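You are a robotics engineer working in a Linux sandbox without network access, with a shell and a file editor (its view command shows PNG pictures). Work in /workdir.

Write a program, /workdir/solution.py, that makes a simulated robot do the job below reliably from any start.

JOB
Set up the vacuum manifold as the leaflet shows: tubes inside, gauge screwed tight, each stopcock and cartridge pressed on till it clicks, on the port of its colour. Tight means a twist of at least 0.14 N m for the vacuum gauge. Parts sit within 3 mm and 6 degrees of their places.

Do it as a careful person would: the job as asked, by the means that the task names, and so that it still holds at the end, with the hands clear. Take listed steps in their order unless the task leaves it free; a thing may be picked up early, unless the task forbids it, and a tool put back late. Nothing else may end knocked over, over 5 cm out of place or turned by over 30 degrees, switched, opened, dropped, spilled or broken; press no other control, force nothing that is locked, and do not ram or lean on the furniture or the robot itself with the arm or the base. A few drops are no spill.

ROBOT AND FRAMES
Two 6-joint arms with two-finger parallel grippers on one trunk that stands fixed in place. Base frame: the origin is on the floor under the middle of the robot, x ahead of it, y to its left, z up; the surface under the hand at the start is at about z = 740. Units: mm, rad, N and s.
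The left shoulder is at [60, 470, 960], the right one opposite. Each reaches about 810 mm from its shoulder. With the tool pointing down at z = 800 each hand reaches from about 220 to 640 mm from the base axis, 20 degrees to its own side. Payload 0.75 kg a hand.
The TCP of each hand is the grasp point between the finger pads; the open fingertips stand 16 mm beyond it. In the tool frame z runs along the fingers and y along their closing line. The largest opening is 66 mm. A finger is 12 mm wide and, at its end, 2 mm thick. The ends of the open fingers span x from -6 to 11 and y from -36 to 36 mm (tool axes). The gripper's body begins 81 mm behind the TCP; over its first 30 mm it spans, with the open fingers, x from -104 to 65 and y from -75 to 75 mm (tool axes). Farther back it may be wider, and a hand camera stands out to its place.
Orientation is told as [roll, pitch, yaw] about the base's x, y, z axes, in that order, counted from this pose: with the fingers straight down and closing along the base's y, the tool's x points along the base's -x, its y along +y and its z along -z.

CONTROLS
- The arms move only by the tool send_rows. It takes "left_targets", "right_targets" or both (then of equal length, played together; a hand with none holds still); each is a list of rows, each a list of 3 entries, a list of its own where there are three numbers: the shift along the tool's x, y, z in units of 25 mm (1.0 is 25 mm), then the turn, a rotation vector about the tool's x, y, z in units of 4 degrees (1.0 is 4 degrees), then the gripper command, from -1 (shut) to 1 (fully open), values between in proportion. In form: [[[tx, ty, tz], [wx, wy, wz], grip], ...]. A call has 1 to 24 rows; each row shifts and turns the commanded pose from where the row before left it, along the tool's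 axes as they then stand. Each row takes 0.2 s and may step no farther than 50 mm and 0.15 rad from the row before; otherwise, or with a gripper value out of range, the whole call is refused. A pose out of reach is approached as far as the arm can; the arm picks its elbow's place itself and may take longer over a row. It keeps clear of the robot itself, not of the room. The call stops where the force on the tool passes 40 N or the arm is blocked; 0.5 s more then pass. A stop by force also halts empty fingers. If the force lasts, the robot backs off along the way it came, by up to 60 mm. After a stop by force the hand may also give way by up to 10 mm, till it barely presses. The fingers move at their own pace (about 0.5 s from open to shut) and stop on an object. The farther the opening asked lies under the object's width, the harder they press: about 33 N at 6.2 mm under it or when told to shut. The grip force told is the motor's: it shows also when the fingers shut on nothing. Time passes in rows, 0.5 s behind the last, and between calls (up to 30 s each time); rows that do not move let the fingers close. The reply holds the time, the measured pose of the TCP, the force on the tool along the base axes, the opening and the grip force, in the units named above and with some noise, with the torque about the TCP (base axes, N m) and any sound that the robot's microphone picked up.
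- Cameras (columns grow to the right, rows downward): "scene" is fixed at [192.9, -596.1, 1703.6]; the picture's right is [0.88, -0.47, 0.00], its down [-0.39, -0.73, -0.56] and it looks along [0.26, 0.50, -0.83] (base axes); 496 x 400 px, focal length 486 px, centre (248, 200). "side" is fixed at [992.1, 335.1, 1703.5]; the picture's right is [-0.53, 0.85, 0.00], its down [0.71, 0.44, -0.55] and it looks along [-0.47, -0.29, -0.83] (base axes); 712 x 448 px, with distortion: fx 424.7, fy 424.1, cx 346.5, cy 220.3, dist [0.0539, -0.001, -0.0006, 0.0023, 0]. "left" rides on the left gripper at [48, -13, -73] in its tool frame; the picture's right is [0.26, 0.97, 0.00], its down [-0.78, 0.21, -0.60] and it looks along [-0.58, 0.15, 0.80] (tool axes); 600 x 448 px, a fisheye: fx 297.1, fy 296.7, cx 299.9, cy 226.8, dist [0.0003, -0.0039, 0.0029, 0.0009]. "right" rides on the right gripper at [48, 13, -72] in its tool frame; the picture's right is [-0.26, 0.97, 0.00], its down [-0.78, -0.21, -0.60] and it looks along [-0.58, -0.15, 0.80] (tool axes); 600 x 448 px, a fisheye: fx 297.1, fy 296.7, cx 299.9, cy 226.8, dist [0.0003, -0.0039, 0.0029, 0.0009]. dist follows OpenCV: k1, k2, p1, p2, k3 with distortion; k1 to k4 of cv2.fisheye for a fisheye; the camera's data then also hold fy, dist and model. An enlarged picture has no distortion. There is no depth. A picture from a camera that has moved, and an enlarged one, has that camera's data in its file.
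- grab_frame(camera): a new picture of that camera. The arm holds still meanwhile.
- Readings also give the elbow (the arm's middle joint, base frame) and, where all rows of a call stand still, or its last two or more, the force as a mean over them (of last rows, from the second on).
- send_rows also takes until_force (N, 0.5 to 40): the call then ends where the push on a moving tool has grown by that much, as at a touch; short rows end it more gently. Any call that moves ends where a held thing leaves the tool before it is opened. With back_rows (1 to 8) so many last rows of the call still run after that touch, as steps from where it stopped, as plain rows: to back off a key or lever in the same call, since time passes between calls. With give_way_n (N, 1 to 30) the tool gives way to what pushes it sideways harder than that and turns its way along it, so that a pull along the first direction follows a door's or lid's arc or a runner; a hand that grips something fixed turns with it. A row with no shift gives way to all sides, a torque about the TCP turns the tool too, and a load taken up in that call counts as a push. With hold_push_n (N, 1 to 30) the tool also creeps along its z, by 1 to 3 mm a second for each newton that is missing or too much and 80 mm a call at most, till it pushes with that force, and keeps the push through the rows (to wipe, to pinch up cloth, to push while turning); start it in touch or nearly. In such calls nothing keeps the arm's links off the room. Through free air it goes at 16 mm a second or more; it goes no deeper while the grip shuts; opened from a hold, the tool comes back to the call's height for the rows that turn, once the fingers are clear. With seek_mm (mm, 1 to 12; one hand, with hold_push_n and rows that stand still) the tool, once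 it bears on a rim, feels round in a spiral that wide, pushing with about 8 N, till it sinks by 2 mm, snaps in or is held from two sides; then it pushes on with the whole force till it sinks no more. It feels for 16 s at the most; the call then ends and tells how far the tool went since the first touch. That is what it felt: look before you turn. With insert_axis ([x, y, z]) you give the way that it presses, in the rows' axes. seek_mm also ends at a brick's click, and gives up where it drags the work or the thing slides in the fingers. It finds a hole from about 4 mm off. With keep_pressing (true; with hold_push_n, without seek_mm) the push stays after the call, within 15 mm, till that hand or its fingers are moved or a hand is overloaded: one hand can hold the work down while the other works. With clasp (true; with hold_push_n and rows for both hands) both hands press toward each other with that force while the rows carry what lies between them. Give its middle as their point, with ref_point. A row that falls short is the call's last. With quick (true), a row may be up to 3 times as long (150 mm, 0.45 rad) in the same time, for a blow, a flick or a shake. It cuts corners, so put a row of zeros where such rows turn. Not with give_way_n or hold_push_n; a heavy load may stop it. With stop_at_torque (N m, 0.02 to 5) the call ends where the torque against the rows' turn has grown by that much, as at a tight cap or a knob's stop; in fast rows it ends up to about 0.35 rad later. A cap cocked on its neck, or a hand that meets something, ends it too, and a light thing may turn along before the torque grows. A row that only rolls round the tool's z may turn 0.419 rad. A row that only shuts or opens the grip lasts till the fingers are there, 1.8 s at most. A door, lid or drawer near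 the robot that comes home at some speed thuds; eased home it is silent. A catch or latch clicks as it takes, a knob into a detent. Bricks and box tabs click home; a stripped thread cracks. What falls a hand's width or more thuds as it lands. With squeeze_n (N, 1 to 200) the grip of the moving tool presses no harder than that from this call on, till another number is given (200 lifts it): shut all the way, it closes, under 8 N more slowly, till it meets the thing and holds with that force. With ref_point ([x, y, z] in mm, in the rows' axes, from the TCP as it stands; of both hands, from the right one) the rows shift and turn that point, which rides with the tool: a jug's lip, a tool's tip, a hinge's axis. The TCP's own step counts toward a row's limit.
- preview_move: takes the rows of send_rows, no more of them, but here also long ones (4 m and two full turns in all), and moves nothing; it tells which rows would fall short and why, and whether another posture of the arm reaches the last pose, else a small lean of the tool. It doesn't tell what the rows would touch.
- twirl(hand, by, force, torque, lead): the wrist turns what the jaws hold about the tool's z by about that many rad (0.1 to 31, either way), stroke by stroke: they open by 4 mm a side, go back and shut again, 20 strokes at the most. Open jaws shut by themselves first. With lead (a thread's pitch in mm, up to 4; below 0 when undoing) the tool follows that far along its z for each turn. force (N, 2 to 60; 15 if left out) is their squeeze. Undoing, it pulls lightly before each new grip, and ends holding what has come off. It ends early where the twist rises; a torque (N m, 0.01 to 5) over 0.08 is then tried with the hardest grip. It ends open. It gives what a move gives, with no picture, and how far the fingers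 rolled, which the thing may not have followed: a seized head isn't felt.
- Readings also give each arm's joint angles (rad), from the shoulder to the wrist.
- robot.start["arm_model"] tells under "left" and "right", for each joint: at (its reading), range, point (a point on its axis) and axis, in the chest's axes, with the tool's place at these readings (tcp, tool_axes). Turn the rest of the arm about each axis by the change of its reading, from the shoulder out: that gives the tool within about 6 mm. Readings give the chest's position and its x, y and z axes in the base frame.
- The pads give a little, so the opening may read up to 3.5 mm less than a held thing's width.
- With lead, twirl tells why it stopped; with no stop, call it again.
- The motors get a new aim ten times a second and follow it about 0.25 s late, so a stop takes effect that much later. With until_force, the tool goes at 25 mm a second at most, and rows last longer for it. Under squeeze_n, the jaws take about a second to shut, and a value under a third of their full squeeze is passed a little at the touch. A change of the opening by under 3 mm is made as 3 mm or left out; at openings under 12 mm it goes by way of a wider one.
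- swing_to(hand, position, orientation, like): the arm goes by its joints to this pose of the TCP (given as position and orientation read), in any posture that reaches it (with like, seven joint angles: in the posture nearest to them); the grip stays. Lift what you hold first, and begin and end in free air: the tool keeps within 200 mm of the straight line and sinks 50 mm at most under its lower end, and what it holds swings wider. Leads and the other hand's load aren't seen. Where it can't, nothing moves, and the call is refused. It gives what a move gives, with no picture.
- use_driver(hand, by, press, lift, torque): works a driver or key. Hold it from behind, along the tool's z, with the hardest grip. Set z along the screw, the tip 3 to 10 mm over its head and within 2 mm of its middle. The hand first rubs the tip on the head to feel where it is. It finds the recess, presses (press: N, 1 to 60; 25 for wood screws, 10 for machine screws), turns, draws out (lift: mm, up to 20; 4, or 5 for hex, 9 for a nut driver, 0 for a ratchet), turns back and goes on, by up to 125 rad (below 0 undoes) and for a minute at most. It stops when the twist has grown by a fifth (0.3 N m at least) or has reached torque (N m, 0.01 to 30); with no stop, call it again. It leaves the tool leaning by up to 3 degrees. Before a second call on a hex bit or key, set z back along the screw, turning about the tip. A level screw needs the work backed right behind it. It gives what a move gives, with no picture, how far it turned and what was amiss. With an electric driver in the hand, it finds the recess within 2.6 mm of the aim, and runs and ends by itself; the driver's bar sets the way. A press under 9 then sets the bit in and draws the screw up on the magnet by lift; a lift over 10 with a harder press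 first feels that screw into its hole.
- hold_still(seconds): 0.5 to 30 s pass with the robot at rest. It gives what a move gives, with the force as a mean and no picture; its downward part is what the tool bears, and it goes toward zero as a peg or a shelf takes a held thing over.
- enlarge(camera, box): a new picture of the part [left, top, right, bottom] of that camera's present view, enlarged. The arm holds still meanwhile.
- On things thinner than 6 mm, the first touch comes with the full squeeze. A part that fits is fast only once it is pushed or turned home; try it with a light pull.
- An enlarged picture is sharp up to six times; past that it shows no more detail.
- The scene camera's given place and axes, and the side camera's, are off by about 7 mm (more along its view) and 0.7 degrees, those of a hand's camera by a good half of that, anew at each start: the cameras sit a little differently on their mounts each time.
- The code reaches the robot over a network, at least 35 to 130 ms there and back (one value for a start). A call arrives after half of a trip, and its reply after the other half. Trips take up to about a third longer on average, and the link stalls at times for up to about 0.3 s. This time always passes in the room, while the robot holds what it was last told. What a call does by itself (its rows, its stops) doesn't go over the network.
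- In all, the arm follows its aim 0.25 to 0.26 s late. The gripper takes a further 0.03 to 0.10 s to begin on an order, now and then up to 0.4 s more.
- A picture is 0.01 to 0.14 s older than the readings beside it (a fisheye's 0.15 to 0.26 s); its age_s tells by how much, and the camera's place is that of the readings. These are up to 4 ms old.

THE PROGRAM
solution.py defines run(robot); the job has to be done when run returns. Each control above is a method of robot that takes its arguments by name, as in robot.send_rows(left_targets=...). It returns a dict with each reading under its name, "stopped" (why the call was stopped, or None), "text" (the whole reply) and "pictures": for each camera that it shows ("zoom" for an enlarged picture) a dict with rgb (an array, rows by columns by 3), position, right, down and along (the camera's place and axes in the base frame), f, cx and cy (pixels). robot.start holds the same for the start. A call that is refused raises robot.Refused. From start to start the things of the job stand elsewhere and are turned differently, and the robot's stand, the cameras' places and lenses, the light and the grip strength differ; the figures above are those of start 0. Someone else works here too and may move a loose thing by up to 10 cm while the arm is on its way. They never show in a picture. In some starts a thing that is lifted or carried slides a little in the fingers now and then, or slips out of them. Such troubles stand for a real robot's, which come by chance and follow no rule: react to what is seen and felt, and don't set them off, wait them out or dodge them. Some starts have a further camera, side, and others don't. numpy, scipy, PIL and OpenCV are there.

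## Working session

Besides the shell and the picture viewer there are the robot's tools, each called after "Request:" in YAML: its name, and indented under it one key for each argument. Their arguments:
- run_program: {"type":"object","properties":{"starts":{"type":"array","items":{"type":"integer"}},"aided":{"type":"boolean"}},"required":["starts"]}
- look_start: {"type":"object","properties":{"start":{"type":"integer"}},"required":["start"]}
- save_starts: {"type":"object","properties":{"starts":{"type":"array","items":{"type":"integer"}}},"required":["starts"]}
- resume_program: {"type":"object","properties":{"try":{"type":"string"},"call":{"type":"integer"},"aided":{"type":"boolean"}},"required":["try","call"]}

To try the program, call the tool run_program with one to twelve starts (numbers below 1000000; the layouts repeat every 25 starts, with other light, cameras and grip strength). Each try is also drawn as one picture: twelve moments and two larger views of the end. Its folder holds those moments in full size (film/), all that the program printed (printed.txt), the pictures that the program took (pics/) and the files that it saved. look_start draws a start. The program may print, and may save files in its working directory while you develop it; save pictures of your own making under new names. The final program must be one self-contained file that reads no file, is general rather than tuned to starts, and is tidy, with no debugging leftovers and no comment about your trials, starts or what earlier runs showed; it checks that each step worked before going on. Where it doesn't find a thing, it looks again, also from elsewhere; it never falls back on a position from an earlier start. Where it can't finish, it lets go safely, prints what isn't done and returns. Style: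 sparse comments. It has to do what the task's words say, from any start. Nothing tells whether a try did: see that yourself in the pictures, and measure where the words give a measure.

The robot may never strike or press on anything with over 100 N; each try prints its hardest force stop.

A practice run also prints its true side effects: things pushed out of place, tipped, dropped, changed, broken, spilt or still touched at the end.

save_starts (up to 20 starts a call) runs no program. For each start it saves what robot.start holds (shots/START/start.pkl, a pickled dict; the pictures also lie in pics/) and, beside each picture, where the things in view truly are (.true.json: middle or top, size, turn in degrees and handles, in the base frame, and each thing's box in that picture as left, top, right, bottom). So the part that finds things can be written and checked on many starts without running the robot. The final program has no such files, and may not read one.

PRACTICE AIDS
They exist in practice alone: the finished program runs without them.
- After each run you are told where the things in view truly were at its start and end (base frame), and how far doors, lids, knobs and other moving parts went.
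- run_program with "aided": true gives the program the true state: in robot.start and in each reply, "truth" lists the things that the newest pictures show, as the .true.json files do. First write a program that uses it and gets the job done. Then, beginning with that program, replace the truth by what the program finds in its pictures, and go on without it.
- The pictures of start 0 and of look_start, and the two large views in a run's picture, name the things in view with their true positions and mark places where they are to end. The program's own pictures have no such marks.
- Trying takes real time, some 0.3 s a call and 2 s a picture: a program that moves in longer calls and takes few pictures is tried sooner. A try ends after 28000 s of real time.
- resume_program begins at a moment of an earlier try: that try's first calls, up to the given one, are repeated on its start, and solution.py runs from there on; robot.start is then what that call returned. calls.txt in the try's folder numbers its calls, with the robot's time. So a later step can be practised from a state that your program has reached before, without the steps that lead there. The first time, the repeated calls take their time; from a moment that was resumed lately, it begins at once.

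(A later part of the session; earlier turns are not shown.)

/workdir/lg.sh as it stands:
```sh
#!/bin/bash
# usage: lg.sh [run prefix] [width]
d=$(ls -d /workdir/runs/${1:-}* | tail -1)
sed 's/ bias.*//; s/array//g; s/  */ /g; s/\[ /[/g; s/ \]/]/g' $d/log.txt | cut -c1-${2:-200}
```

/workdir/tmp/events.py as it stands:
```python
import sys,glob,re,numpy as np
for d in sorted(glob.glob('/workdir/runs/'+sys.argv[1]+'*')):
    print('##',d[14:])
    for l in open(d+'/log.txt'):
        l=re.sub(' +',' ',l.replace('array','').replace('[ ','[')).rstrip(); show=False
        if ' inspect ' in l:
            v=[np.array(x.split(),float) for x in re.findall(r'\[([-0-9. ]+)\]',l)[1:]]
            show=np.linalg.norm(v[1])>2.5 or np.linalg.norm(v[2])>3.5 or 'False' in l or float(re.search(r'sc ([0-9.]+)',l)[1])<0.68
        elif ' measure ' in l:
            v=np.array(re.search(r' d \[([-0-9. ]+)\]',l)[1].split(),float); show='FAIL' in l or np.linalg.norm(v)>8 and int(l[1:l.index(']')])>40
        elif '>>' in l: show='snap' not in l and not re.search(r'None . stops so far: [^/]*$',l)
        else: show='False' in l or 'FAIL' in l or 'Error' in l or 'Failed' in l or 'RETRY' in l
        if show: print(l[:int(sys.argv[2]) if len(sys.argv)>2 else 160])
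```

Request:
run_program:
  starts: [6,2,25,26,27,28,29,30,31,32,33,34]
  aided: true

```text
start 6: the program ran to its end; ended at 1313 s after 650 calls; force stops 0; side effects: none; picture: runs/029_start6/film.png
truly, at the start (base frame, mm): manifold tank middle [513.0, 50.0, 793.0], turned -95.0 degrees; tube carrier middle [493.0, 382.0, 786.0], turned -92.0 degrees; manifold lid middle [626.0, 377.0, 763.0], turned -92.0 degrees; collection tube middle [632.0, -212.0, 787.0], turned -84.0 degrees; collection tube middle [636.0, -252.0, 787.0], turned -84.0 degrees; collection tube middle [640.0, -292.0, 787.0], turned -84.0 degrees; collection tube middle [644.0, -332.0, 787.0], turned -84.0 degrees; collection tube middle [648.0, -371.0, 787.0], turned -84.0 degrees; red stopcock middle [367.0, -256.0, 764.0], turned -109.0 degrees; red cartridge middle [562.0, -323.0, 782.0], turned -87.0 degrees; yellow stopcock middle [340.0, -332.0, 764.0], turned -109.0 degrees; yellow cartridge middle [557.0, -203.0, 782.0], turned -87.0 degrees; green stopcock middle [393.0, -181.0, 764.0], turned -109.0 degrees; green cartridge middle [564.0, -363.0, 782.0], turned -87.0 degrees; blue stopcock middle [380.0, -218.0, 764.0], turned -109.0 degrees; blue cartridge middle [560.0, -283.0, 782.0], turned -87.0 degrees
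truly, at the end (base frame, mm): manifold tank middle [307.0, 12.0, 793.0], turned -90.0 degrees; tube carrier middle [306.0, 12.0, 794.0], turned -90.0 degrees; manifold lid middle [306.0, 11.0, 855.0], turned -90.0 degrees; collection tube middle [291.0, 113.0, 794.0], turned 11.0 degrees; red stopcock middle [291.0, 109.0, 887.0], turned -90.0 degrees; red cartridge middle [291.0, 111.0, 933.0], turned -110.0 degrees; yellow stopcock middle [291.0, 74.0, 887.0], turned -89.0 degrees; yellow cartridge middle [290.0, 76.0, 933.0], turned -97.0 degrees; green stopcock middle [291.0, 39.0, 887.0], turned -90.0 degrees; green cartridge middle [291.0, 41.0, 933.0], turned 1.0 degrees; blue stopcock middle [291.0, 4.0, 887.0], turned -90.0 degrees; blue cartridge middle [291.0, 6.0, 933.0], turned -69.0 degrees; purple stopcock middle [291.0, -31.0, 887.0], turned -90.0 degrees; purple cartridge middle [291.0, -29.0, 933.0], turned -69.0 degrees; vacuum gauge middle [291.0, -89.0, 891.0], turned 80.0 degrees; valve holder middle [351.0, -285.0, 748.0], turned -109.0 degrees
JUDGE OK worst 2.3 mm 1 deg yaws [0.0, 1.0, 0.0, 0.0, 0.0] calls 650

start 2: the program ran to its end; ended at 1189 s after 588 calls; force stops 0; side effects: none; picture: runs/029_start2/film.png
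truly, at the start (base frame, mm): manifold tank middle [473.0, 26.0, 793.0], turned -81.0 degrees; tube carrier middle [389.0, 352.0, 786.0], turned -68.0 degrees; manifold lid middle [635.0, 360.0, 763.0], turned -90.0 degrees; collection tube middle [690.0, -227.0, 787.0], turned -101.0 degrees; collection tube middle [682.0, -266.0, 787.0], turned -101.0 degrees; collection tube middle [674.0, -306.0, 787.0], turned -101.0 degrees; collection tube middle [666.0, -345.0, 787.0], turned -101.0 degrees; collection tube middle [658.0, -384.0, 787.0], turned -101.0 degrees; red stopcock middle [396.0, -243.0, 764.0], turned -79.0 degrees; red cartridge middle [575.0, -374.0, 782.0], turned -85.0 degrees; yellow stopcock middle [411.0, -321.0, 764.0], turned -79.0 degrees; yellow cartridge middle [566.0, -255.0, 782.0], turned -85.0 degrees; green stopcock middle [381.0, -164.0, 764.0], turned -79.0 degrees; green cartridge middle [579.0, -414.0, 782.0], turned -85.0 degrees; blue stopcock middle [388.0, -204.0, 764.0], turned -79.0 degrees; blue cartridge middle [572.0, -334.0, 782.0], turned -85.0 degrees
truly, at the end (base frame, mm): manifold tank middle [338.0, 23.0, 793.0], turned -74.0 degrees; tube carrier middle [339.0, 23.0, 794.0], turned -74.0 degrees; manifold lid middle [338.0, 21.0, 855.0], turned -74.0 degrees; collection tube middle [297.0, 116.0, 794.0], turned 35.0 degrees; red stopcock middle [297.0, 112.0, 887.0], turned -75.0 degrees; red cartridge middle [297.0, 114.0, 933.0], turned -114.0 degrees; yellow stopcock middle [306.0, 78.0, 887.0], turned -77.0 degrees; yellow cartridge middle [307.0, 80.0, 933.0], turned 4.0 degrees; green stopcock middle [316.0, 45.0, 887.0], turned -75.0 degrees; green cartridge middle [316.0, 46.0, 933.0], turned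 3.0 degrees; blue stopcock middle [325.0, 11.0, 887.0], turned -75.0 degrees; blue cartridge middle [325.0, 13.0, 933.0], turned -64.0 degrees; purple stopcock middle [334.0, -23.0, 887.0], turned -75.0 degrees; purple cartridge middle [334.0, -21.0, 933.0], turned 8.0 degrees; vacuum gauge middle [350.0, -79.0, 891.0], turned 112.0 degrees; valve holder middle [402.0, -273.0, 748.0], turned -79.0 degrees
JUDGE OK worst 2.1 mm 3 deg yaws [-1.0, -3.0, -1.0, -1.0, -1.0] calls 588

start 25: the program ran to its end; ended at 1270 s after 605 calls; force stops 0; side effects: none; picture: runs/029_start25/film.png
truly, at the start (base frame, mm): manifold tank middle [463.0, 67.0, 793.0], turned -68.0 degrees; tube carrier middle [404.0, 356.0, 786.0], turned -118.0 degrees; manifold lid middle [621.0, 362.0, 763.0], turned -88.0 degrees; collection tube middle [682.0, -258.0, 787.0], turned -104.0 degrees; collection tube middle [672.0, -297.0, 787.0], turned -104.0 degrees; collection tube middle [663.0, -336.0, 787.0], turned -104.0 degrees; collection tube middle [653.0, -375.0, 787.0], turned -104.0 degrees; collection tube middle [643.0, -414.0, 787.0], turned -104.0 degrees; red stopcock middle [357.0, -212.0, 764.0], turned -98.0 degrees; red cartridge middle [558.0, -243.0, 782.0], turned -89.0 degrees; yellow stopcock middle [346.0, -292.0, 764.0], turned -98.0 degrees; yellow cartridge middle [556.0, -123.0, 782.0], turned -89.0 degrees; green stopcock middle [368.0, -133.0, 764.0], turned -98.0 degrees; green cartridge middle [558.0, -283.0, 782.0], turned -89.0 degrees; blue stopcock middle [362.0, -173.0, 764.0], turned -98.0 degrees; blue cartridge middle [557.0, -203.0, 782.0], turned -89.0 degrees
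truly, at the end (base frame, mm): manifold tank middle [346.0, 60.0, 793.0], turned -65.0 degrees; tube carrier middle [347.0, 60.0, 794.0], turned -65.0 degrees; manifold lid middle [346.0, 59.0, 855.0], turned -65.0 degrees; collection tube middle [290.0, 143.0, 794.0], turned 35.0 degrees; red stopcock middle [290.0, 141.0, 887.0], turned -65.0 degrees; red cartridge middle [290.0, 143.0, 933.0], turned -115.0 degrees; yellow stopcock middle [305.0, 110.0, 887.0], turned -66.0 degrees; yellow cartridge middle [304.0, 111.0, 933.0], turned -115.0 degrees; green stopcock middle [320.0, 78.0, 887.0], turned -65.0 degrees; green cartridge middle [319.0, 79.0, 933.0], turned -54.0 degrees; blue stopcock middle [335.0, 46.0, 887.0], turned -65.0 degrees; blue cartridge middle [334.0, 48.0, 933.0], turned -55.0 degrees; purple stopcock middle [350.0, 14.0, 887.0], turned -65.0 degrees; purple cartridge middle [349.0, 16.0, 933.0], turned -44.0 degrees; vacuum gauge middle [375.0, -38.0, 891.0], turned 70.0 degrees; valve holder middle [349.0, -242.0, 748.0], turned -98.0 degrees
JUDGE OK worst 2.0 mm 1 deg yaws [0.0, -1.0, 0.0, 0.0, 0.0] calls 605

start 26: the program ran to its end; ended at 1199 s after 587 calls; force stops 0; side effects: none; picture: runs/029_start26/film.png
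truly, at the start (base frame, mm): manifold tank middle [452.0, 61.0, 793.0], turned -76.0 degrees; tube carrier middle [382.0, 381.0, 786.0], turned -72.0 degrees; manifold lid middle [626.0, 384.0, 763.0], turned -88.0 degrees; collection tube middle [651.0, -254.0, 787.0], turned -80.0 degrees; collection tube middle [658.0, -294.0, 787.0], turned -80.0 degrees; collection tube middle [664.0, -333.0, 787.0], turned -80.0 degrees; collection tube middle [671.0, -372.0, 787.0], turned -80.0 degrees; collection tube middle [678.0, -412.0, 787.0], turned -80.0 degrees; red stopcock middle [339.0, -247.0, 764.0], turned -73.0 degrees; red cartridge middle [578.0, -275.0, 782.0], turned -86.0 degrees; yellow stopcock middle [363.0, -323.0, 764.0], turned -73.0 degrees; yellow cartridge middle [569.0, -155.0, 782.0], turned -86.0 degrees; green stopcock middle [315.0, -171.0, 764.0], turned -73.0 degrees; green cartridge middle [581.0, -315.0, 782.0], turned -86.0 degrees; blue stopcock middle [327.0, -209.0, 764.0], turned -73.0 degrees; blue cartridge middle [575.0, -235.0, 782.0], turned -86.0 degrees
truly, at the end (base frame, mm): manifold tank middle [334.0, 23.0, 793.0], turned -75.0 degrees; tube carrier middle [335.0, 24.0, 794.0], turned -75.0 degrees; manifold lid middle [333.0, 22.0, 855.0], turned -75.0 degrees; collection tube middle [294.0, 117.0, 794.0], turned 3.0 degrees; red stopcock middle [293.0, 113.0, 887.0], turned -75.0 degrees; red cartridge middle [292.0, 115.0, 933.0], turned -115.0 degrees; yellow stopcock middle [302.0, 79.0, 887.0], turned -75.0 degrees; yellow cartridge middle [302.0, 81.0, 933.0], turned -104.0 degrees; green stopcock middle [311.0, 45.0, 887.0], turned -74.0 degrees; green cartridge middle [311.0, 47.0, 933.0], turned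 -65.0 degrees; blue stopcock middle [320.0, 12.0, 887.0], turned -75.0 degrees; blue cartridge middle [320.0, 13.0, 933.0], turned -64.0 degrees; purple stopcock middle [330.0, -22.0, 887.0], turned -75.0 degrees; purple cartridge middle [329.0, -21.0, 933.0], turned -35.0 degrees; vacuum gauge middle [345.0, -78.0, 891.0], turned 115.0 degrees; valve holder middle [347.0, -276.0, 748.0], turned -72.0 degrees
JUDGE OK worst 2.2 mm 1 deg yaws [0.0, 0.0, 1.0, 0.0, 0.0] calls 587

start 27: the program ran to its end; ended at 1298 s after 620 calls; force stops 0; side effects: none; picture: runs/029_start27/film.png
truly, at the start (base frame, mm): manifold tank middle [473.0, 26.0, 793.0], turned -81.0 degrees; tube carrier middle [389.0, 352.0, 786.0], turned -68.0 degrees; manifold lid middle [635.0, 360.0, 763.0], turned -90.0 degrees; collection tube middle [690.0, -227.0, 787.0], turned -101.0 degrees; collection tube middle [682.0, -266.0, 787.0], turned -101.0 degrees; collection tube middle [674.0, -306.0, 787.0], turned -101.0 degrees; collection tube middle [666.0, -345.0, 787.0], turned -101.0 degrees; collection tube middle [658.0, -384.0, 787.0], turned -101.0 degrees; red stopcock middle [396.0, -243.0, 764.0], turned -79.0 degrees; red cartridge middle [575.0, -374.0, 782.0], turned -85.0 degrees; yellow stopcock middle [411.0, -321.0, 764.0], turned -79.0 degrees; yellow cartridge middle [566.0, -255.0, 782.0], turned -85.0 degrees; green stopcock middle [381.0, -164.0, 764.0], turned -79.0 degrees; green cartridge middle [579.0, -414.0, 782.0], turned -85.0 degrees; blue stopcock middle [388.0, -204.0, 764.0], turned -79.0 degrees; blue cartridge middle [572.0, -334.0, 782.0], turned -85.0 degrees
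truly, at the end (base frame, mm): manifold tank middle [319.0, 21.0, 793.0], turned -79.0 degrees; tube carrier middle [319.0, 20.0, 794.0], turned -79.0 degrees; manifold lid middle [318.0, 21.0, 855.0], turned -79.0 degrees; collection tube middle [291.0, 81.0, 794.0], turned -9.0 degrees; collection tube middle [285.0, 116.0, 794.0], turned -31.0 degrees; red stopcock middle [286.0, 115.0, 887.0], turned -80.0 degrees; red cartridge middle [285.0, 116.0, 933.0], turned -109.0 degrees; yellow stopcock middle [292.0, 80.0, 887.0], turned -81.0 degrees; yellow cartridge middle [292.0, 82.0, 933.0], turned 9.0 degrees; green stopcock middle [298.0, 46.0, 887.0], turned -79.0 degrees; green cartridge middle [298.0, 48.0, 933.0], turned 0.0 degrees; blue stopcock middle [305.0, 12.0, 887.0], turned -79.0 degrees; blue cartridge middle [304.0, 13.0, 933.0], turned -69.0 degrees; purple stopcock middle [311.0, -23.0, 887.0], turned -80.0 degrees; purple cartridge middle [311.0, -21.0, 933.0], turned -69.0 degrees; vacuum gauge middle [322.0, -80.0, 891.0], turned 116.0 degrees
JUDGE OK worst 1.4 mm 2 deg yaws [-1.0, -2.0, 0.0, 0.0, -1.0] calls 620

start 28: the program ran to its end; ended at 614 s after 311 calls; force stops 3, the hardest at 51 N; side effects: sp gauge is still touched; picture: runs/029_start28/film.png
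truly, at the start (base frame, mm): manifold tank middle [525.0, 33.0, 793.0], turned -71.0 degrees; tube carrier middle [401.0, 353.0, 786.0], turned -109.0 degrees; manifold lid middle [626.0, 368.0, 763.0], turned -92.0 degrees; collection tube middle [674.0, -257.0, 787.0], turned -95.0 degrees; collection tube middle [670.0, -297.0, 787.0], turned -95.0 degrees; collection tube middle [666.0, -337.0, 787.0], turned -95.0 degrees; collection tube middle [663.0, -376.0, 787.0], turned -95.0 degrees; collection tube middle [659.0, -416.0, 787.0], turned -95.0 degrees; red stopcock middle [341.0, -257.0, 764.0], turned -58.0 degrees; red cartridge middle [567.0, -380.0, 782.0], turned -89.0 degrees; yellow stopcock middle [383.0, -325.0, 764.0], turned -58.0 degrees; yellow cartridge middle [566.0, -260.0, 782.0], turned -89.0 degrees; green stopcock middle [299.0, -189.0, 764.0], turned -58.0 degrees; green cartridge middle [568.0, -420.0, 782.0], turned -89.0 degrees; blue stopcock middle [320.0, -223.0, 764.0], turned -58.0 degrees; blue cartridge middle [567.0, -340.0, 782.0], turned -89.0 degrees
truly, at the end (base frame, mm): manifold tank middle [350.0, 17.0, 793.0], turned -70.0 degrees; tube carrier middle [350.0, 18.0, 794.0], turned -71.0 degrees; manifold lid middle [351.0, 17.0, 855.0], turned -70.0 degrees; collection tube middle [303.0, 108.0, 794.0], turned -10.0 degrees; red stopcock middle [343.0, -258.0, 764.0], turned -58.0 degrees; red cartridge middle [567.0, -380.0, 782.0], turned -89.0 degrees; yellow stopcock middle [386.0, -325.0, 764.0], turned -58.0 degrees; yellow cartridge middle [566.0, -260.0, 782.0], turned -89.0 degrees; green stopcock middle [300.0, -190.0, 764.0], turned -58.0 degrees; green cartridge middle [568.0, -420.0, 782.0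], turned -89.0 degrees; blue stopcock middle [322.0, -224.0, 764.0], turned -58.0 degrees; blue cartridge middle [567.0, -340.0, 782.0], turned -89.0 degrees; purple stopcock middle [364.0, -291.0, 764.0], turned -58.0 degrees; purple cartridge middle [566.0, -300.0, 782.0], turned -89.0 degrees; vacuum gauge middle [416.0, -371.0, 769.0], turned -76.0 degrees; valve holder middle [359.0, -283.0, 748.0], turned -58.0 degrees
Trying again: stopped in row 7 (right hand): the force on the tool passed its limit at 41 N (the readings are from after the stop); the commanded pose is now the measured one
Trying again: stopped in row 7 (right hand): the force on the tool passed its limit at 50 N (the readings are from after the stop); the commanded pose is now the measured one
AT put_gauge 307 topped(reply['stopped'])
core.Stopped: stopped in row 7 (right hand): the force on the tool passed its limit at 51 N (the readings are from after the stop); the commanded pose is now the measured one

JUDGE ('BAD', 12, ['1 tubes seen', 'vacuum gauge', 'red stopcock', 'red cartridge', 'yellow stopcock']) worst 573.9 mm 12 deg yaws [12.0, 12.0, 12.0, 12.0, 12.0] calls 311

start 29: the program ran to its end; ended at 1189 s after 588 calls; force stops 0; side effects: none; picture: runs/029_start29/film.png
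truly, at the start (base frame, mm): manifold tank middle [470.0, 56.0, 793.0], turned -76.0 degrees; tube carrier middle [424.0, 378.0, 786.0], turned -103.0 degrees; manifold lid middle [619.0, 350.0, 763.0], turned -88.0 degrees; collection tube middle [633.0, -251.0, 787.0], turned -88.0 degrees; collection tube middle [634.0, -291.0, 787.0], turned -88.0 degrees; collection tube middle [636.0, -331.0, 787.0], turned -88.0 degrees; collection tube middle [637.0, -371.0, 787.0], turned -88.0 degrees; collection tube middle [638.0, -411.0, 787.0], turned -88.0 degrees; red stopcock middle [347.0, -275.0, 764.0], turned -102.0 degrees; red cartridge middle [548.0, -361.0, 782.0], turned -89.0 degrees; yellow stopcock middle [330.0, -353.0, 764.0], turned -102.0 degrees; yellow cartridge middle [545.0, -241.0, 782.0], turned -89.0 degrees; green stopcock middle [364.0, -197.0, 764.0], turned -102.0 degrees; green cartridge middle [549.0, -401.0, 782.0], turned -89.0 degrees; blue stopcock middle [355.0, -236.0, 764.0], turned -102.0 degrees; blue cartridge middle [547.0, -321.0, 782.0], turned -89.0 degrees
truly, at the end (base frame, mm): manifold tank middle [326.0, 22.0, 793.0], turned -75.0 degrees; tube carrier middle [327.0, 22.0, 794.0], turned -74.0 degrees; manifold lid middle [325.0, 21.0, 855.0], turned -75.0 degrees; collection tube middle [286.0, 115.0, 794.0], turned -14.0 degrees; red stopcock middle [285.0, 112.0, 887.0], turned -75.0 degrees; red cartridge middle [284.0, 113.0, 933.0], turned -115.0 degrees; yellow stopcock middle [294.0, 78.0, 887.0], turned -74.0 degrees; yellow cartridge middle [294.0, 80.0, 933.0], turned -7.0 degrees; green stopcock middle [303.0, 44.0, 887.0], turned -74.0 degrees; green cartridge middle [303.0, 46.0, 933.0], turned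 -63.0 degrees; blue stopcock middle [313.0, 10.0, 887.0], turned -75.0 degrees; blue cartridge middle [312.0, 12.0, 933.0], turned -75.0 degrees; purple stopcock middle [322.0, -23.0, 887.0], turned -75.0 degrees; purple cartridge middle [321.0, -21.0, 933.0], turned -13.0 degrees; vacuum gauge middle [337.0, -79.0, 891.0], turned 84.0 degrees; valve holder middle [336.0, -305.0, 748.0], turned -102.0 degrees
JUDGE OK worst 2.4 mm 1 deg yaws [0.0, 1.0, 1.0, 0.0, 0.0] calls 588

start 30: the program ran to its end; ended at 1219 s after 571 calls; force stops 0; side effects: none; picture: runs/029_start30/film.png
truly, at the start (base frame, mm): manifold tank middle [485.0, 64.0, 793.0], turned -88.0 degrees; tube carrier middle [430.0, 339.0, 786.0], turned -67.0 degrees; manifold lid middle [627.0, 363.0, 763.0], turned -91.0 degrees; collection tube middle [687.0, -268.0, 787.0], turned -107.0 degrees; collection tube middle [675.0, -306.0, 787.0], turned -107.0 degrees; collection tube middle [663.0, -344.0, 787.0], turned -107.0 degrees; collection tube middle [651.0, -382.0, 787.0], turned -107.0 degrees; collection tube middle [640.0, -420.0, 787.0], turned -107.0 degrees; red stopcock middle [426.0, -266.0, 764.0], turned -111.0 degrees; red cartridge middle [548.0, -380.0, 782.0], turned -93.0 degrees; yellow stopcock middle [397.0, -341.0, 764.0], turned -111.0 degrees; yellow cartridge middle [554.0, -260.0, 782.0], turned -93.0 degrees; green stopcock middle [455.0, -191.0, 764.0], turned -111.0 degrees; green cartridge middle [546.0, -420.0, 782.0], turned -93.0 degrees; blue stopcock middle [440.0, -229.0, 764.0], turned -111.0 degrees; blue cartridge middle [550.0, -340.0, 782.0], turned -93.0 degrees
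truly, at the end (base frame, mm): manifold tank middle [319.0, 12.0, 793.0], turned -89.0 degrees; tube carrier middle [319.0, 12.0, 794.0], turned -89.0 degrees; manifold lid middle [318.0, 13.0, 855.0], turned -89.0 degrees; collection tube middle [305.0, -28.0, 794.0], turned -29.0 degrees; collection tube middle [304.0, 8.0, 794.0], turned -120.0 degrees; collection tube middle [303.0, 43.0, 794.0], turned -18.0 degrees; collection tube middle [303.0, 78.0, 794.0], turned -15.0 degrees; collection tube middle [303.0, 112.0, 794.0], turned 21.0 degrees; red stopcock middle [302.0, 111.0, 887.0], turned -89.0 degrees; red cartridge middle [302.0, 112.0, 933.0], turned -109.0 degrees; yellow stopcock middle [302.0, 76.0, 887.0], turned -89.0 degrees; yellow cartridge middle [302.0, 77.0, 933.0], turned -98.0 degrees; green stopcock middle [303.0, 41.0, 887.0], turned -89.0 degrees; green cartridge middle [302.0, 43.0, 933.0], turned 0.0 degrees; blue stopcock middle [303.0, 6.0, 887.0], turned -89.0 degrees; blue cartridge middle [303.0, 7.0, 933.0], turned -80.0 degrees
JUDGE ('BAD', 2, ['vacuum gauge unseen', 'purple cartridge unseen']) worst 2.2 mm 2 deg yaws [0.0, 0.0, 0.0, 0.0, 0.0] calls 571

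start 31: the program ran to its end; ended at 1210 s after 604 calls; force stops 0; side effects: none; picture: runs/029_start31/film.png
truly, at the start (base frame, mm): manifold tank middle [513.0, 50.0, 793.0], turned -95.0 degrees; tube carrier middle [493.0, 382.0, 786.0], turned -92.0 degrees; manifold lid middle [626.0, 377.0, 763.0], turned -92.0 degrees; collection tube middle [632.0, -212.0, 787.0], turned -84.0 degrees; collection tube middle [636.0, -252.0, 787.0], turned -84.0 degrees; collection tube middle [640.0, -292.0, 787.0], turned -84.0 degrees; collection tube middle [644.0, -332.0, 787.0], turned -84.0 degrees; collection tube middle [648.0, -371.0, 787.0], turned -84.0 degrees; red stopcock middle [367.0, -256.0, 764.0], turned -109.0 degrees; red cartridge middle [562.0, -323.0, 782.0], turned -87.0 degrees; yellow stopcock middle [340.0, -332.0, 764.0], turned -109.0 degrees; yellow cartridge middle [557.0, -203.0, 782.0], turned -87.0 degrees; green stopcock middle [393.0, -181.0, 764.0], turned -109.0 degrees; green cartridge middle [564.0, -363.0, 782.0], turned -87.0 degrees; blue stopcock middle [380.0, -218.0, 764.0], turned -109.0 degrees; blue cartridge middle [560.0, -283.0, 782.0], turned -87.0 degrees
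truly, at the end (base frame, mm): manifold tank middle [303.0, 12.0, 793.0], turned -89.0 degrees; tube carrier middle [303.0, 11.0, 794.0], turned -90.0 degrees; manifold lid middle [302.0, 12.0, 855.0], turned -90.0 degrees; collection tube middle [288.0, 75.0, 794.0], turned 2.0 degrees; collection tube middle [288.0, 111.0, 794.0], turned 12.0 degrees; red stopcock middle [286.0, 110.0, 887.0], turned -89.0 degrees; red cartridge middle [286.0, 112.0, 933.0], turned -110.0 degrees; yellow stopcock middle [287.0, 75.0, 887.0], turned -89.0 degrees; yellow cartridge middle [286.0, 77.0, 933.0], turned -97.0 degrees; green stopcock middle [287.0, 40.0, 887.0], turned -89.0 degrees; green cartridge middle [287.0, 42.0, 933.0], turned 1.0 degrees; blue stopcock middle [287.0, 5.0, 887.0], turned -89.0 degrees; blue cartridge middle [287.0, 7.0, 933.0], turned -69.0 degrees; purple stopcock middle [288.0, -30.0, 887.0], turned -89.0 degrees; purple cartridge middle [288.0, -28.0, 933.0], turned -69.0 degrees; vacuum gauge middle [288.0, -88.0, 891.0], turned 82.0 degrees
JUDGE OK worst 2.4 mm 1 deg yaws [0.0, 0.0, 0.0, 0.0, 0.0] calls 604

start 32: the program ran to its end; ended at 1257 s after 619 calls; force stops 0; side effects: none; picture: runs/029_start32/film.png
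truly, at the start (base frame, mm): manifold tank middle [456.0, 4.0, 793.0], turned -95.0 degrees; tube carrier middle [379.0, 297.0, 786.0], turned -68.0 degrees; manifold lid middle [635.0, 360.0, 763.0], turned -90.0 degrees; collection tube middle [650.0, -185.0, 787.0], turned -88.0 degrees; collection tube middle [651.0, -225.0, 787.0], turned -88.0 degrees; collection tube middle [653.0, -265.0, 787.0], turned -88.0 degrees; collection tube middle [654.0, -305.0, 787.0], turned -88.0 degrees; collection tube middle [655.0, -345.0, 787.0], turned -88.0 degrees; red stopcock middle [374.0, -249.0, 764.0], turned -64.0 degrees; red cartridge middle [562.0, -377.0, 782.0], turned -95.0 degrees; yellow stopcock middle [409.0, -321.0, 764.0], turned -64.0 degrees; yellow cartridge middle [574.0, -258.0, 782.0], turned -95.0 degrees; green stopcock middle [338.0, -178.0, 764.0], turned -64.0 degrees; green cartridge middle [559.0, -417.0, 782.0], turned -95.0 degrees; blue stopcock middle [356.0, -213.0, 764.0], turned -64.0 degrees; blue cartridge middle [566.0, -337.0, 782.0], turned -95.0 degrees
truly, at the end (base frame, mm): manifold tank middle [288.0, 10.0, 793.0], turned -90.0 degrees; tube carrier middle [289.0, 11.0, 794.0], turned -90.0 degrees; manifold lid middle [287.0, 9.0, 855.0], turned -90.0 degrees; collection tube middle [274.0, 75.0, 794.0], turned -19.0 degrees; collection tube middle [274.0, 112.0, 794.0], turned -11.0 degrees; red stopcock middle [272.0, 108.0, 887.0], turned -91.0 degrees; red cartridge middle [272.0, 109.0, 933.0], turned -110.0 degrees; yellow stopcock middle [272.0, 73.0, 887.0], turned -91.0 degrees; yellow cartridge middle [272.0, 75.0, 933.0], turned -99.0 degrees; green stopcock middle [272.0, 38.0, 887.0], turned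 -91.0 degrees; green cartridge middle [272.0, 40.0, 933.0], turned -60.0 degrees; blue stopcock middle [272.0, 3.0, 887.0], turned -91.0 degrees; blue cartridge middle [273.0, 5.0, 933.0], turned -70.0 degrees; purple stopcock middle [272.0, -32.0, 887.0], turned -91.0 degrees; purple cartridge middle [273.0, -30.0, 933.0], turned -41.0 degrees; vacuum gauge middle [272.0, -91.0, 891.0], turned 124.0 degrees
JUDGE OK worst 2.3 mm 1 deg yaws [-1.0, -1.0, -1.0, -1.0, -1.0] calls 619

start 33: the program ran to its end; ended at 1245 s after 620 calls; force stops 8, the hardest at 40 N; side effects: none; picture: runs/029_start33/film.png
truly, at the start (base frame, mm): manifold tank middle [509.0, 68.0, 793.0], turned -61.0 degrees; tube carrier middle [480.0, 378.0, 786.0], turned -87.0 degrees; manifold lid middle [626.0, 365.0, 763.0], turned -91.0 degrees; collection tube middle [662.0, -187.0, 787.0], turned -94.0 degrees; collection tube middle [659.0, -227.0, 787.0], turned -94.0 degrees; collection tube middle [656.0, -267.0, 787.0], turned -94.0 degrees; collection tube middle [653.0, -307.0, 787.0], turned -94.0 degrees; collection tube middle [650.0, -347.0, 787.0], turned -94.0 degrees; red stopcock middle [424.0, -201.0, 764.0], turned -96.0 degrees; red cartridge middle [573.0, -328.0, 782.0], turned -81.0 degrees; yellow stopcock middle [416.0, -281.0, 764.0], turned -96.0 degrees; yellow cartridge middle [554.0, -209.0, 782.0], turned -81.0 degrees; green stopcock middle [433.0, -122.0, 764.0], turned -96.0 degrees; green cartridge middle [580.0, -367.0, 782.0], turned -81.0 degrees; blue stopcock middle [429.0, -162.0, 764.0], turned -96.0 degrees; blue cartridge middle [567.0, -288.0, 782.0], turned -81.0 degrees
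truly, at the end (base frame, mm): manifold tank middle [309.0, 23.0, 793.0], turned -85.0 degrees; tube carrier middle [309.0, 22.0, 794.0], turned -85.0 degrees; manifold lid middle [308.0, 23.0, 855.0], turned -85.0 degrees; collection tube middle [287.0, 121.0, 794.0], turned -26.0 degrees; red stopcock middle [284.0, 119.0, 887.0], turned -85.0 degrees; red cartridge middle [284.0, 121.0, 933.0], turned -105.0 degrees; yellow stopcock middle [287.0, 84.0, 887.0], turned -85.0 degrees; yellow cartridge middle [287.0, 86.0, 933.0], turned 3.0 degrees; green stopcock middle [291.0, 50.0, 887.0], turned -85.0 degrees; green cartridge middle [290.0, 51.0, 933.0], turned -54.0 degrees; blue stopcock middle [294.0, 15.0, 887.0], turned -85.0 degrees; blue cartridge middle [294.0, 17.0, 933.0], turned -64.0 degrees; purple stopcock middle [297.0, -20.0, 887.0], turned -85.0 degrees; purple cartridge middle [297.0, -18.0, 933.0], turned -14.0 degrees; vacuum gauge middle [302.0, -78.0, 891.0], turned 85.0 degrees; valve holder middle [418.0, -233.0, 748.0], turned -96.0 degrees
JUDGE OK worst 1.8 mm 1 deg yaws [0.0, 0.0, 0.0, 0.0, 0.0] calls 620

start 34: the program ran to its end; ended at 1546 s after 791 calls; force stops 2, the hardest at 40 N; side effects: sp cart green is still touched; picture: runs/029_start34/film.png
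truly, at the start (base frame, mm): manifold tank middle [497.0, 49.0, 793.0], turned -71.0 degrees; tube carrier middle [441.0, 332.0, 786.0], turned -88.0 degrees; manifold lid middle [621.0, 379.0, 763.0], turned -88.0 degrees; collection tube middle [682.0, -249.0, 787.0], turned -78.0 degrees; collection tube middle [690.0, -288.0, 787.0], turned -78.0 degrees; collection tube middle [699.0, -327.0, 787.0], turned -78.0 degrees; collection tube middle [707.0, -366.0, 787.0], turned -78.0 degrees; collection tube middle [716.0, -405.0, 787.0], turned -78.0 degrees; red stopcock middle [371.0, -274.0, 764.0], turned -69.0 degrees; red cartridge middle [593.0, -343.0, 782.0], turned -98.0 degrees; yellow stopcock middle [400.0, -348.0, 764.0], turned -69.0 degrees; yellow cartridge middle [609.0, -224.0, 782.0], turned -98.0 degrees; green stopcock middle [342.0, -199.0, 764.0], turned -69.0 degrees; green cartridge middle [588.0, -383.0, 782.0], turned -98.0 degrees; blue stopcock middle [357.0, -236.0, 764.0], turned -69.0 degrees; blue cartridge middle [598.0, -303.0, 782.0], turned -98.0 degrees
truly, at the end (base frame, mm): manifold tank middle [337.0, 28.0, 793.0], turned -69.0 degrees; tube carrier middle [336.0, 28.0, 794.0], turned -69.0 degrees; manifold lid middle [337.0, 28.0, 855.0], turned -69.0 degrees; collection tube middle [286.0, 114.0, 794.0], turned 6.0 degrees; red stopcock middle [288.0, 114.0, 887.0], turned -70.0 degrees; red cartridge middle [287.0, 116.0, 933.0], turned -110.0 degrees; yellow stopcock middle [300.0, 81.0, 887.0], turned -71.0 degrees; yellow cartridge middle [609.0, -224.0, 782.0], turned -98.0 degrees; green stopcock middle [313.0, 49.0, 887.0], turned -70.0 degrees; green cartridge middle [299.0, 83.0, 960.0], turned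 -54.0 degrees; blue stopcock middle [325.0, 16.0, 887.0], turned -70.0 degrees; blue cartridge middle [597.0, -303.0, 782.0], turned -98.0 degrees; purple stopcock middle [337.0, -17.0, 887.0], turned -70.0 degrees; purple cartridge middle [603.0, -263.0, 782.0], turned -98.0 degrees; vacuum gauge middle [358.0, -71.0, 891.0], turned 123.0 degrees
Trying again: a cartridge does not click in
Trying again: a cartridge does not click in
AT put_cartridge:1 787 ^^^^^^^^^^^^^^^^^^^^^^^^^^^^^^^^^^^^^^^^^^^^^^^^^^^^^
  File "/workdir/core.py", line 1566, in put_part
    raise Failed(f'a {kind.name} does not click in')
core.Failed: a cartridge does not click in

JUDGE ('BAD', 5, ['1 tubes seen', 'yellow cartridge', 'green cartridge', 'blue cartridge', 'purple cartridge']) worst 461.6 mm 2 deg yaws [-1.0, -2.0, -1.0, -1.0, -1.0] calls 791
```

```bash
cd /workdir; python3 tmp/events.py 029 130 | grep -v "^\[[0-9]*\] >> .*None" | awk '/^##/{n=0} {n++; if(n<=9) print}' | cut -c1-135
```

```text
## 029_start2
[86] inspect tube carrier True sc 0.89 sh 0.52 n 284 pinch [1.4 0.5 17.1] tip d [-1.2 0.3 5.2] rot [-0.2 -1. -0.4] lean 1.5 gap 16
[217] measure left tube carrier FAIL sc 0.65 sh 0.48 n 303 d [-0. 0.8 -0.1] [0.2 0.4 0.4] 1.0s
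[262] inspect lid True sc 0.85 sh 0.71 n 329 pinch [1. 0.1 15. ] tip d [0.9 -0. 3.9] rot [-0. 0.7 0.1] lean 0.4 gap 29.7 0.5s
[346] inspect stopcock True sc 0.90 sh 0.66 n 53 pinch [0.5 -0.1 10.9] tip d [1.7 0.1 -1.4] rot [-1.2 4.3 -1.6] lean 4.1 gap 12.8 
## 029_start25
[72] inspect tube carrier True sc 0.71 sh 0.46 n 191 pinch [-0.2 0.1 15.2] tip d [-0.6 0.3 4.2] rot [-0.4 -0.5 -0.3] lean 0.8 gap 
[83] inspect tube carrier True sc 0.81 sh 0.48 n 238 pinch [0.2 0.3 22.9] tip d [-2.5 -0.3 7.5] rot [0.4 -1.8 -1.2] lean 1.9 gap 1
[130] measure right tube carrier FAIL sc 0.65 sh 0.75 n 272 d [1.7 0.4 0.3] [0.5 -0.3 0.1] 0.9s
[153] measure right tube carrier FAIL sc 0.65 sh 0.83 n 330 d [2.5 -0.6 1.2] [-0.2 0.3 -0. ] 0.9s
[235] inspect lid True sc 0.85 sh 0.67 n 327 pinch [-0.2 -0.1 11.6] tip d [-0.6 -0.2 -3.4] rot [0.2 0.2 0.1] lean 0.2 gap 29.6 0.5
## 029_start26
[77] inspect tube carrier True sc 0.82 sh 0.48 n 240 pinch [-0.7 0.2 13.7] tip d [-5.4 -0.1 -0.5] rot [-0.1 -4.2 1.1] lean 4.7 gap
[77] dip_in False [ 6.8 0.8 -10.6 0. -4.6 -0.7]
[81] inspect tube carrier True sc 0.82 sh 0.50 n 240 pinch [-0.8 0.1 16.9] tip d [-1. 0.5 3.2] rot [-0.6 -1.2 2.2] lean 1.1 gap 17
[209] inspect tube True sc 0.65 sh 0.78 n 93 pinch [-0.9 0. 10.5] tip d [0.2 -0.3 0.1] rot [0.2 0.2 -0.1] lean 0.6 gap 14.4 0.3s
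## 029_start27
[97] inspect tube True sc 0.70 sh 0.80 n 103 pinch [0.5 -0.5 13.7] tip d [-4.9 -0.4 4.6] rot [0. -4.5 0. ] lean 4.1 gap 14.7 0.3s
[100] inspect tube True sc 0.84 sh 0.84 n 128 pinch [1.3 0. 11.8] tip d [4.5 1.5 -4.7] rot [-0.7 3.9 0.5] lean 3.9 gap 14.7 0.3s
[112] measure right tube carrier FAIL sc 1.00 sh 0.08 n 49 d [-2.2 -1.4 0.2] [-0.2 -0. -1.1] 0.2s
[119] measure right tube carrier FAIL sc 1.00 sh 0.09 n 52 d [-2. 0.6 1.4] [-0.2 -0.2 -0.1] 0.2s
## 029_start28
[64] measure left tube carrier FAIL sc 0.26 sh 0.77 n 107 d [-0.2 15.5 1.7] [0.4 -0.2 -2.3] 0.7s
[67] measure left tube carrier FAIL sc 0.26 sh 1.00 n 141 d [11.2 8.9 -7.5] [-1. -0.7 -2.5] 1.0s
[163] inspect tube True sc 0.77 sh 0.82 n 114 pinch [0.3 0.1 12.1] tip d [-2.4 -0.1 1.4] rot [0.1 -2.1 -0.1] lean 1.7 gap 14.6 0.3
[283] >> send_rows stopped in row 7 (right hand): the force on the tool passed its limit at 41 N (the readings are from after the 
[283] RETRY Stopped('stopped in row 7 (right hand): the force on the tool passed its limit at 41 N (the readings are from after th
[295] >> send_rows stopped in row 7 (right hand): the force on the tool passed its limit at 50 N (the readings are from after the 
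[295] RETRY Stopped('stopped in row 7 (right hand): the force on the tool passed its limit at 50 N (the readings are from after th
[307] >> send_rows stopped in row 7 (right hand): the force on the tool passed its limit at 51 N (the readings are from after the 
## 029_start29
[192] inspect tube True sc 0.66 sh 0.82 n 98 pinch [0.8 0.1 11.4] tip d [-1.6 1.5 0.9] rot [-1. -2.3 0.5] lean 2.2 gap 14.4 0.3s
## 029_start30
[152] inspect tube True sc 0.66 sh 0.84 n 103 pinch [0.2 -0. 10.9] tip d [2.5 -0.6 -1.8] rot [0.4 1.9 -0.2] lean 2.6 gap 14.8 0.3s
[155] inspect tube True sc 0.91 sh 0.83 n 137 pinch [0.3 -0. 10.9] tip d [-2.3 -0.6 1.1] rot [0.5 -2.1 -0.2] lean 2.5 gap 14.8 0.3
[361] inspect stopcock True sc 0.91 sh 0.67 n 59 pinch [0.2 -0. 12. ] tip d [1.4 0.3 -0.8] rot [0.3 3.5 2.1] lean 3.1 gap 12.9 0.4
## 029_start31
[84] inspect tube carrier True sc 0.60 sh 0.45 n 140 pinch [1.5 0.5 1.2] tip d [3.5 -0.2 -9.2] rot [0.3 1.6 -0.5] lean 0.6 gap 17.
[84] dip_in False [-1.1 1.9 5. 0.3 0.5 0.1]
[88] inspect tube carrier True sc 0.72 sh 0.47 n 179 pinch [0.2 -0.7 10.1] tip d [-2.2 -1.1 8.9] rot [-0.1 -0.6 0.2] lean 0.7 gap 
## 029_start32
[61] measure left tube carrier FAIL sc 0.10 sh 0.72 n 50 d [3.4 -0.5 0.8] [-0.6 0. 1.9] 0.7s
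[63] measure left tube carrier FAIL sc 0.19 sh 1.00 n 106 d [-12.3 -12.8 -0.9] [-0.8 -0.1 2.1] 0.9s
## 029_start33
[51] >> send_rows stopped in row 7 (right hand): the force on the tool passed its limit at 40 N (the readings are from after the s
[52] >> send_rows stopped in row 7 (right hand): the force on the tool passed its limit at 40 N (the readings are from after the s
[53] >> send_rows stopped in row 7 (right hand): the force on the tool passed its limit at 40 N (the readings are from after the s
[54] >> send_rows stopped in row 6 (right hand): the force on the tool passed its limit at 40 N (the readings are from after the s
[55] >> send_rows stopped in row 7 (right hand): the force on the tool passed its limit at 40 N (the readings are from after the s
[56] >> send_rows stopped in row 7 (right hand): the force on the tool passed its limit at 40 N (the readings are from after the s
[57] >> send_rows stopped in row 7 (right hand): the force on the tool passed its limit at 40 N (the readings are from after the s
[58] >> send_rows stopped in row 7 (right hand): the force on the tool passed its limit at 40 N (the readings are from after the s
## 029_start34
[509] measure right cartridge rack FAIL sc 0.53 sh 0.61 n 265 d [-0.4 0. -0.5] [-0.3 0.1 0. ] 0.7s
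[511] measure right cartridge rack FAIL sc 0.66 sh 0.85 n 396 d [-0.5 -0. -0.3] [-0.4 0.2 0.1] 0.8s
[537] press False h -2.2 [2.9 4.4 0.3]
[552] press False h -0.1 [-1.1 -3.2 -1.6]
[566] press False h 1.1 [-6.1 -12.9 -4.3]
[580] press False h 0.2 [2.3 4.2 2.7]
[594] press False h 0.3 [-4.4 -7.8 -5.1]
[607] press False h 3.0 [-5.3 -13.6 -4.8]
## 029_start6
[37] measure left tank FAIL sc 0.40 sh 0.47 n 95 d [13.7 -2.4 -1.8] [-0.7 -0.3 -2.1] 0.5s
[39] measure left tank FAIL sc 0.35 sh 0.78 n 148 d [-11.6 10.1 1.3] [0.6 0.2 -1. ] 0.6s
[93] inspect tube carrier True sc 0.75 sh 0.47 n 192 pinch [0.8 -0.9 7.9] tip d [0.6 1.3 -3.4] rot [-1.9 -0.3 0.1] lean 2.5 gap 17
[93] dip_in False [0.8 3.2 -0.4 2.1 -1.3 -0.3]
[97] inspect tube carrier True sc 0.72 sh 0.48 n 197 pinch [1.1 -1.1 10.2] tip d [-1.1 -0.6 2.2] rot [0.3 -1. -0. ] lean 1.1 gap 1
[278] measure right tank (([313.9, 20.3, 732.8]), -90.1, 'lean 1.0') sc 0.94 sh 0.36 n 191 d [-10.1 1.9 -8.2] [-1. -0. -0.2] 0.8s
[281] inspect lid True sc 0.88 sh 0.70 n 342 pinch [-0.1 -0.1 11.7] tip d [2.3 -0.2 -0. ] rot [0.5 4.3 -0.1] lean 3.0 gap 29.5 0.5
[281] dip_in False [2.3 -1. 2.5 0. 3. -0.1]
```

```bash
cd /workdir && ./lg.sh 029_start28 170 | sed -n '/===== put_gauge/,$p' | grep -v TRUTH | head -32
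```

```text
[253] ===== put_gauge
[254] travel right [281.9 1.8 1018.9] miss [0.3 -0.5 -0.] 0.3 deg gap 66.1 str 555 q5 1.53
[255] measure right lid (([352.8, 20.2, 830.3]), -69.5, 'lean 0.2') sc 0.94 sh 0.96 n 617 d [0.7 0.5 -1.7] [0.1 -0.2 -0.1] 0.2s
[256] travel right [398.1 -334.8 822.3] miss [-0.6 2.3 1.4] 0.4 deg gap 66.1 str 370 q5 0.84
[257] measure right stopcock rack (([324.6, -219.4, 740.6]), -57.5, 'lean 0.0') sc 0.80 sh 0.84 n 370 d [0.1 0.3 0.8] [0. -0. -0.1] 1.1s
[258] slide right [398.2 -334.9 819.1] miss [-0.5 0.5 -0.5] 0.2 deg gap 56.0 str 369 q5 0.83
[259] slide right [398.2 -334.9 791.7] miss [3. 0.7 13.3] 1.5 deg gap 55.7 str 366 q5 0.77
[260] measure right stopcock rack (([325.7, -220.1, 740.3]), -57.6, 'lean 0.3') sc 0.79 sh 0.74 n 367 d [1.4 0.9 0.2] [-0.2 -0.2 -0.2] 1.0s
[261] slide right [399.1 -335.6 791.9] miss [3.9 2.8 14.1] 2.0 deg gap 55.7 str 367 q5 0.76
[262] slide right [399.1 -335.6 791.9] miss [6.8 4.4 15.6] 2.6 deg gap 55.4 str 367 q5 0.76
[263] slide right [399.1 -335.6 791.9] miss [8. 3.2 13.5] 3.0 deg gap 55.7 str 367 q5 0.75
[264] slide right [399.1 -335.6 791.9] miss [8.1 3.2 13.5] 3.0 deg gap 55.7 str 367 q5 0.75
[265] jaws [('right', 0.0, 0.0, 25.9, ([409.5, -330.8, 805.3]))]
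[266] jaws [('right', 52, 52.1, 0.0, ([411.1, -329.9, 805.6]))]
[267] slide right [411.1 -329.9 845.6] miss [1.2 1.9 2.] 1.0 deg gap 52.1 str 375 q5 0.84
[268] travel right [398.4 -335.1 822.6] miss [2. 1.7 3.2] 1.2 deg gap 66.1 str 370 q5 0.84
[269] measure right stopcock rack (([325. , -220. , 740.7]), -57.3, 'lean 0.0') sc 0.82 sh 0.84 n 384 d [0.6 0.1 0.5] [0. -0. 0.2] 1.1s
[270] slide right [399. -335.3 819.1] miss [1.8 2.3 1.1] 0.8 deg gap 56.0 str 370 q5 0.82
[271] slide right [399. -335.3 791.7] miss [4.3 2.6 13.4] 1.8 deg gap 55.4 str 367 q5 0.76
[272] measure right stopcock rack (([326.1, -220.3, 740.4]), -57.3, 'lean 0.2') sc 0.80 sh 0.74 n 374 d [1.3 1. 0.1] [-0.1 -0.1 0.1] 1.0s
[273] slide right [400. -335.5 791.7] miss [6.6 4.3 14.7] 2.4 deg gap 55.4 str 368 q5 0.76
[274] slide right [400. -335.5 791.7] miss [6.8 4.7 14.7] 2.5 deg gap 55.4 str 368 q5 0.76
[275] slide right [400. -335.5 791.7] miss [5.6 4.3 13.9] 2.1 deg gap 55.4 str 368 q5 0.76
[276] slide right [400. -335.5 791.7] miss [6.9 4.9 14.3] 2.7 deg gap 55.4 str 368 q5 0.75
[277] jaws [('right', 0.0, 0.0, 24.7, ([410. , -329.1, 806.2]))]
[278] jaws [('right', 52, 52.1, 0.0, ([412.6, -328. , 806.6]))]
[279] slide right [412.6 -328. 846.6] miss [1.7 1.4 1.3] 1.3 deg gap 52.1 str 376 q5 0.83
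[280] travel right [398.7 -335.2 822.7] miss [2.8 2.1 2.6] 1.3 deg gap 66.1 str 371 q5 0.83
[281] measure right stopcock rack (([325.9, -219. , 740.7]), -57.3, 'lean 0.3') sc 0.83 sh 0.83 n 389 d [-0.1 1.4 0.4] [0. 0.3 0.1] 1.0s
[282] slide right [400. -334.5 818.4] miss [-0.2 -0.2 -1.4] 0.9 deg gap 56.0 str 372 q5 0.84
[283] >> send_rows stopped in row 7 (right hand): the force on the tool passed its limit at 41 N (the readings are from after the stop); the commanded pose is now the mea
[283] RETRY Stopped('stopped in row 7 (right hand): the force on the tool passed its limit at 41 N (the readings are from after the stop); the commanded pose is now the m
```

```bash
cd /workdir && ./lg.sh 029_start28 200 | grep -E "stopcock rack" | head -4;  ./lg.sh 029_start34 190 | grep -E "cartridge rack|match|took" | sed -n '1,3p;15,60p' | grep -vE "took \('(tube|stop|gauge)" | head -24
```

```text
[24] hunt right stopcock rack None all 0.82/0.87 0.70/0.73 0.67/0.82 0.73/0.67 0.62/0.90 0.60/0.98 0.44/0.82 0.72/0.58 1.1s
[28] hunt right stopcock rack None all 0.65/0.78 0.75/0.75 0.75/0.80 0.65/0.80 0.60/0.76 0.31/0.84 0.19/0.96 0.24/0.93 1.4s
[32] hunt right stopcock rack (([332.9, -234.7, 741.4]), -58.2, 'lean 1.3', '0.76 0.90') all 0.76/0.90 0.82/0.70 0.81/0.70 0.68/0.77 0.33/0.79 0.41/0.90 0.21/1.00 0.21/0.99 1.4s
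[34] measure right stopcock rack (([333.2, -230.1, 739.9]), -59.3, 'lean 0.2') sc 0.69 sh 0.83 n 378 d [-2.5 -1.2 -1.2] [-0.4 -0.2 -0.3] 1.0s
[24] hunt right cartridge rack (([582. , -362.3, 737.6]), -102.9, 'lean 0.8', '0.70 1.00') all 0.51/0.88 0.51/0.93 0.70/1.00 0.46/0.94 0.28/1.00 0.31/0.89 0.43/0.80 0.30/0.96 1.5s
[28] measure right cartridge rack (([599.8, -356.9, 739.4]), -98.9, 'lean 0.4') sc 0.68 sh 0.82 n 445 d [-6.9 7.6 0.3] [0.6 0.7 0.7] 1.0s
[483] measure right cartridge rack (([592.3, -352.4, 738.]), -98.2, 'lean 0.5') sc 0.69 sh 0.88 n 489 d [0.1 0.1 -1.2] [-0.5 0.2 0.1] 1.2s
[483] match [('cartridge', 2), ('cartridge', 4), ('cartridge', 3), ('cartridge', 1), ('cartridge', 0)] [2.5 51.4 123.2 -133.4 -86.8] [1.3 26.7 121.1 -131.6 -90.5]
[486] measure right cartridge rack (([592.8, -352.3, 738.5]), -98.4, 'lean 0.1') sc 0.95 sh 0.81 n 593 d [-0.1 0.6 -0.4] [-0.1 -0.1 -0.1] 0.2s
[489] measure right cartridge rack (([592.4, -351.7, 738.5]), -98.1, 'lean 0.1') sc 0.76 sh 0.87 n 277 d [-0.6 -0.2 -0.3] [-0.1 0.1 0.2] 1.2s
[492] took ('cartridge', 2) 1.8s
[509] measure right cartridge rack FAIL sc 0.53 sh 0.61 n 265 d [-0.4 0. -0.5] [-0.3 0.1 0.] 0.7s
[511] measure right cartridge rack FAIL sc 0.66 sh 0.85 n 396 d [-0.5 -0. -0.3] [-0.4 0.2 0.1] 0.8s
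[512] hunt right cartridge rack (([597.7, -312.2, 738.6]), -98.2, 'lean 0.6', '0.77 0.78') all 0.29/0.96 0.25/0.86 0.17/1.00 0.77/0.78 0.20/1.00 0.15/0.99 0.16/0.88 0.66/0.85 1.1s
[514] measure right cartridge rack (([598.4, -312.5, 738.8]), -98.2, 'lean 0.3') sc 0.74 sh 0.61 n 380 d [0.1 0.5 -0.5] [-0.3 0.1 -0.] 0.8s
[517] measure right cartridge rack (([598.1, -312.1, 739.]), -98.2, 'lean 0.3') sc 0.98 sh 0.36 n 267 d [-0.4 -0.2 -0.1] [-0.2 0.2 0.1] 0.2s
[522] took ('cartridge', 4) 4.4s
[787] thing cartridge rack [598.9 -313.2 739.3 -98.4 740.]
```

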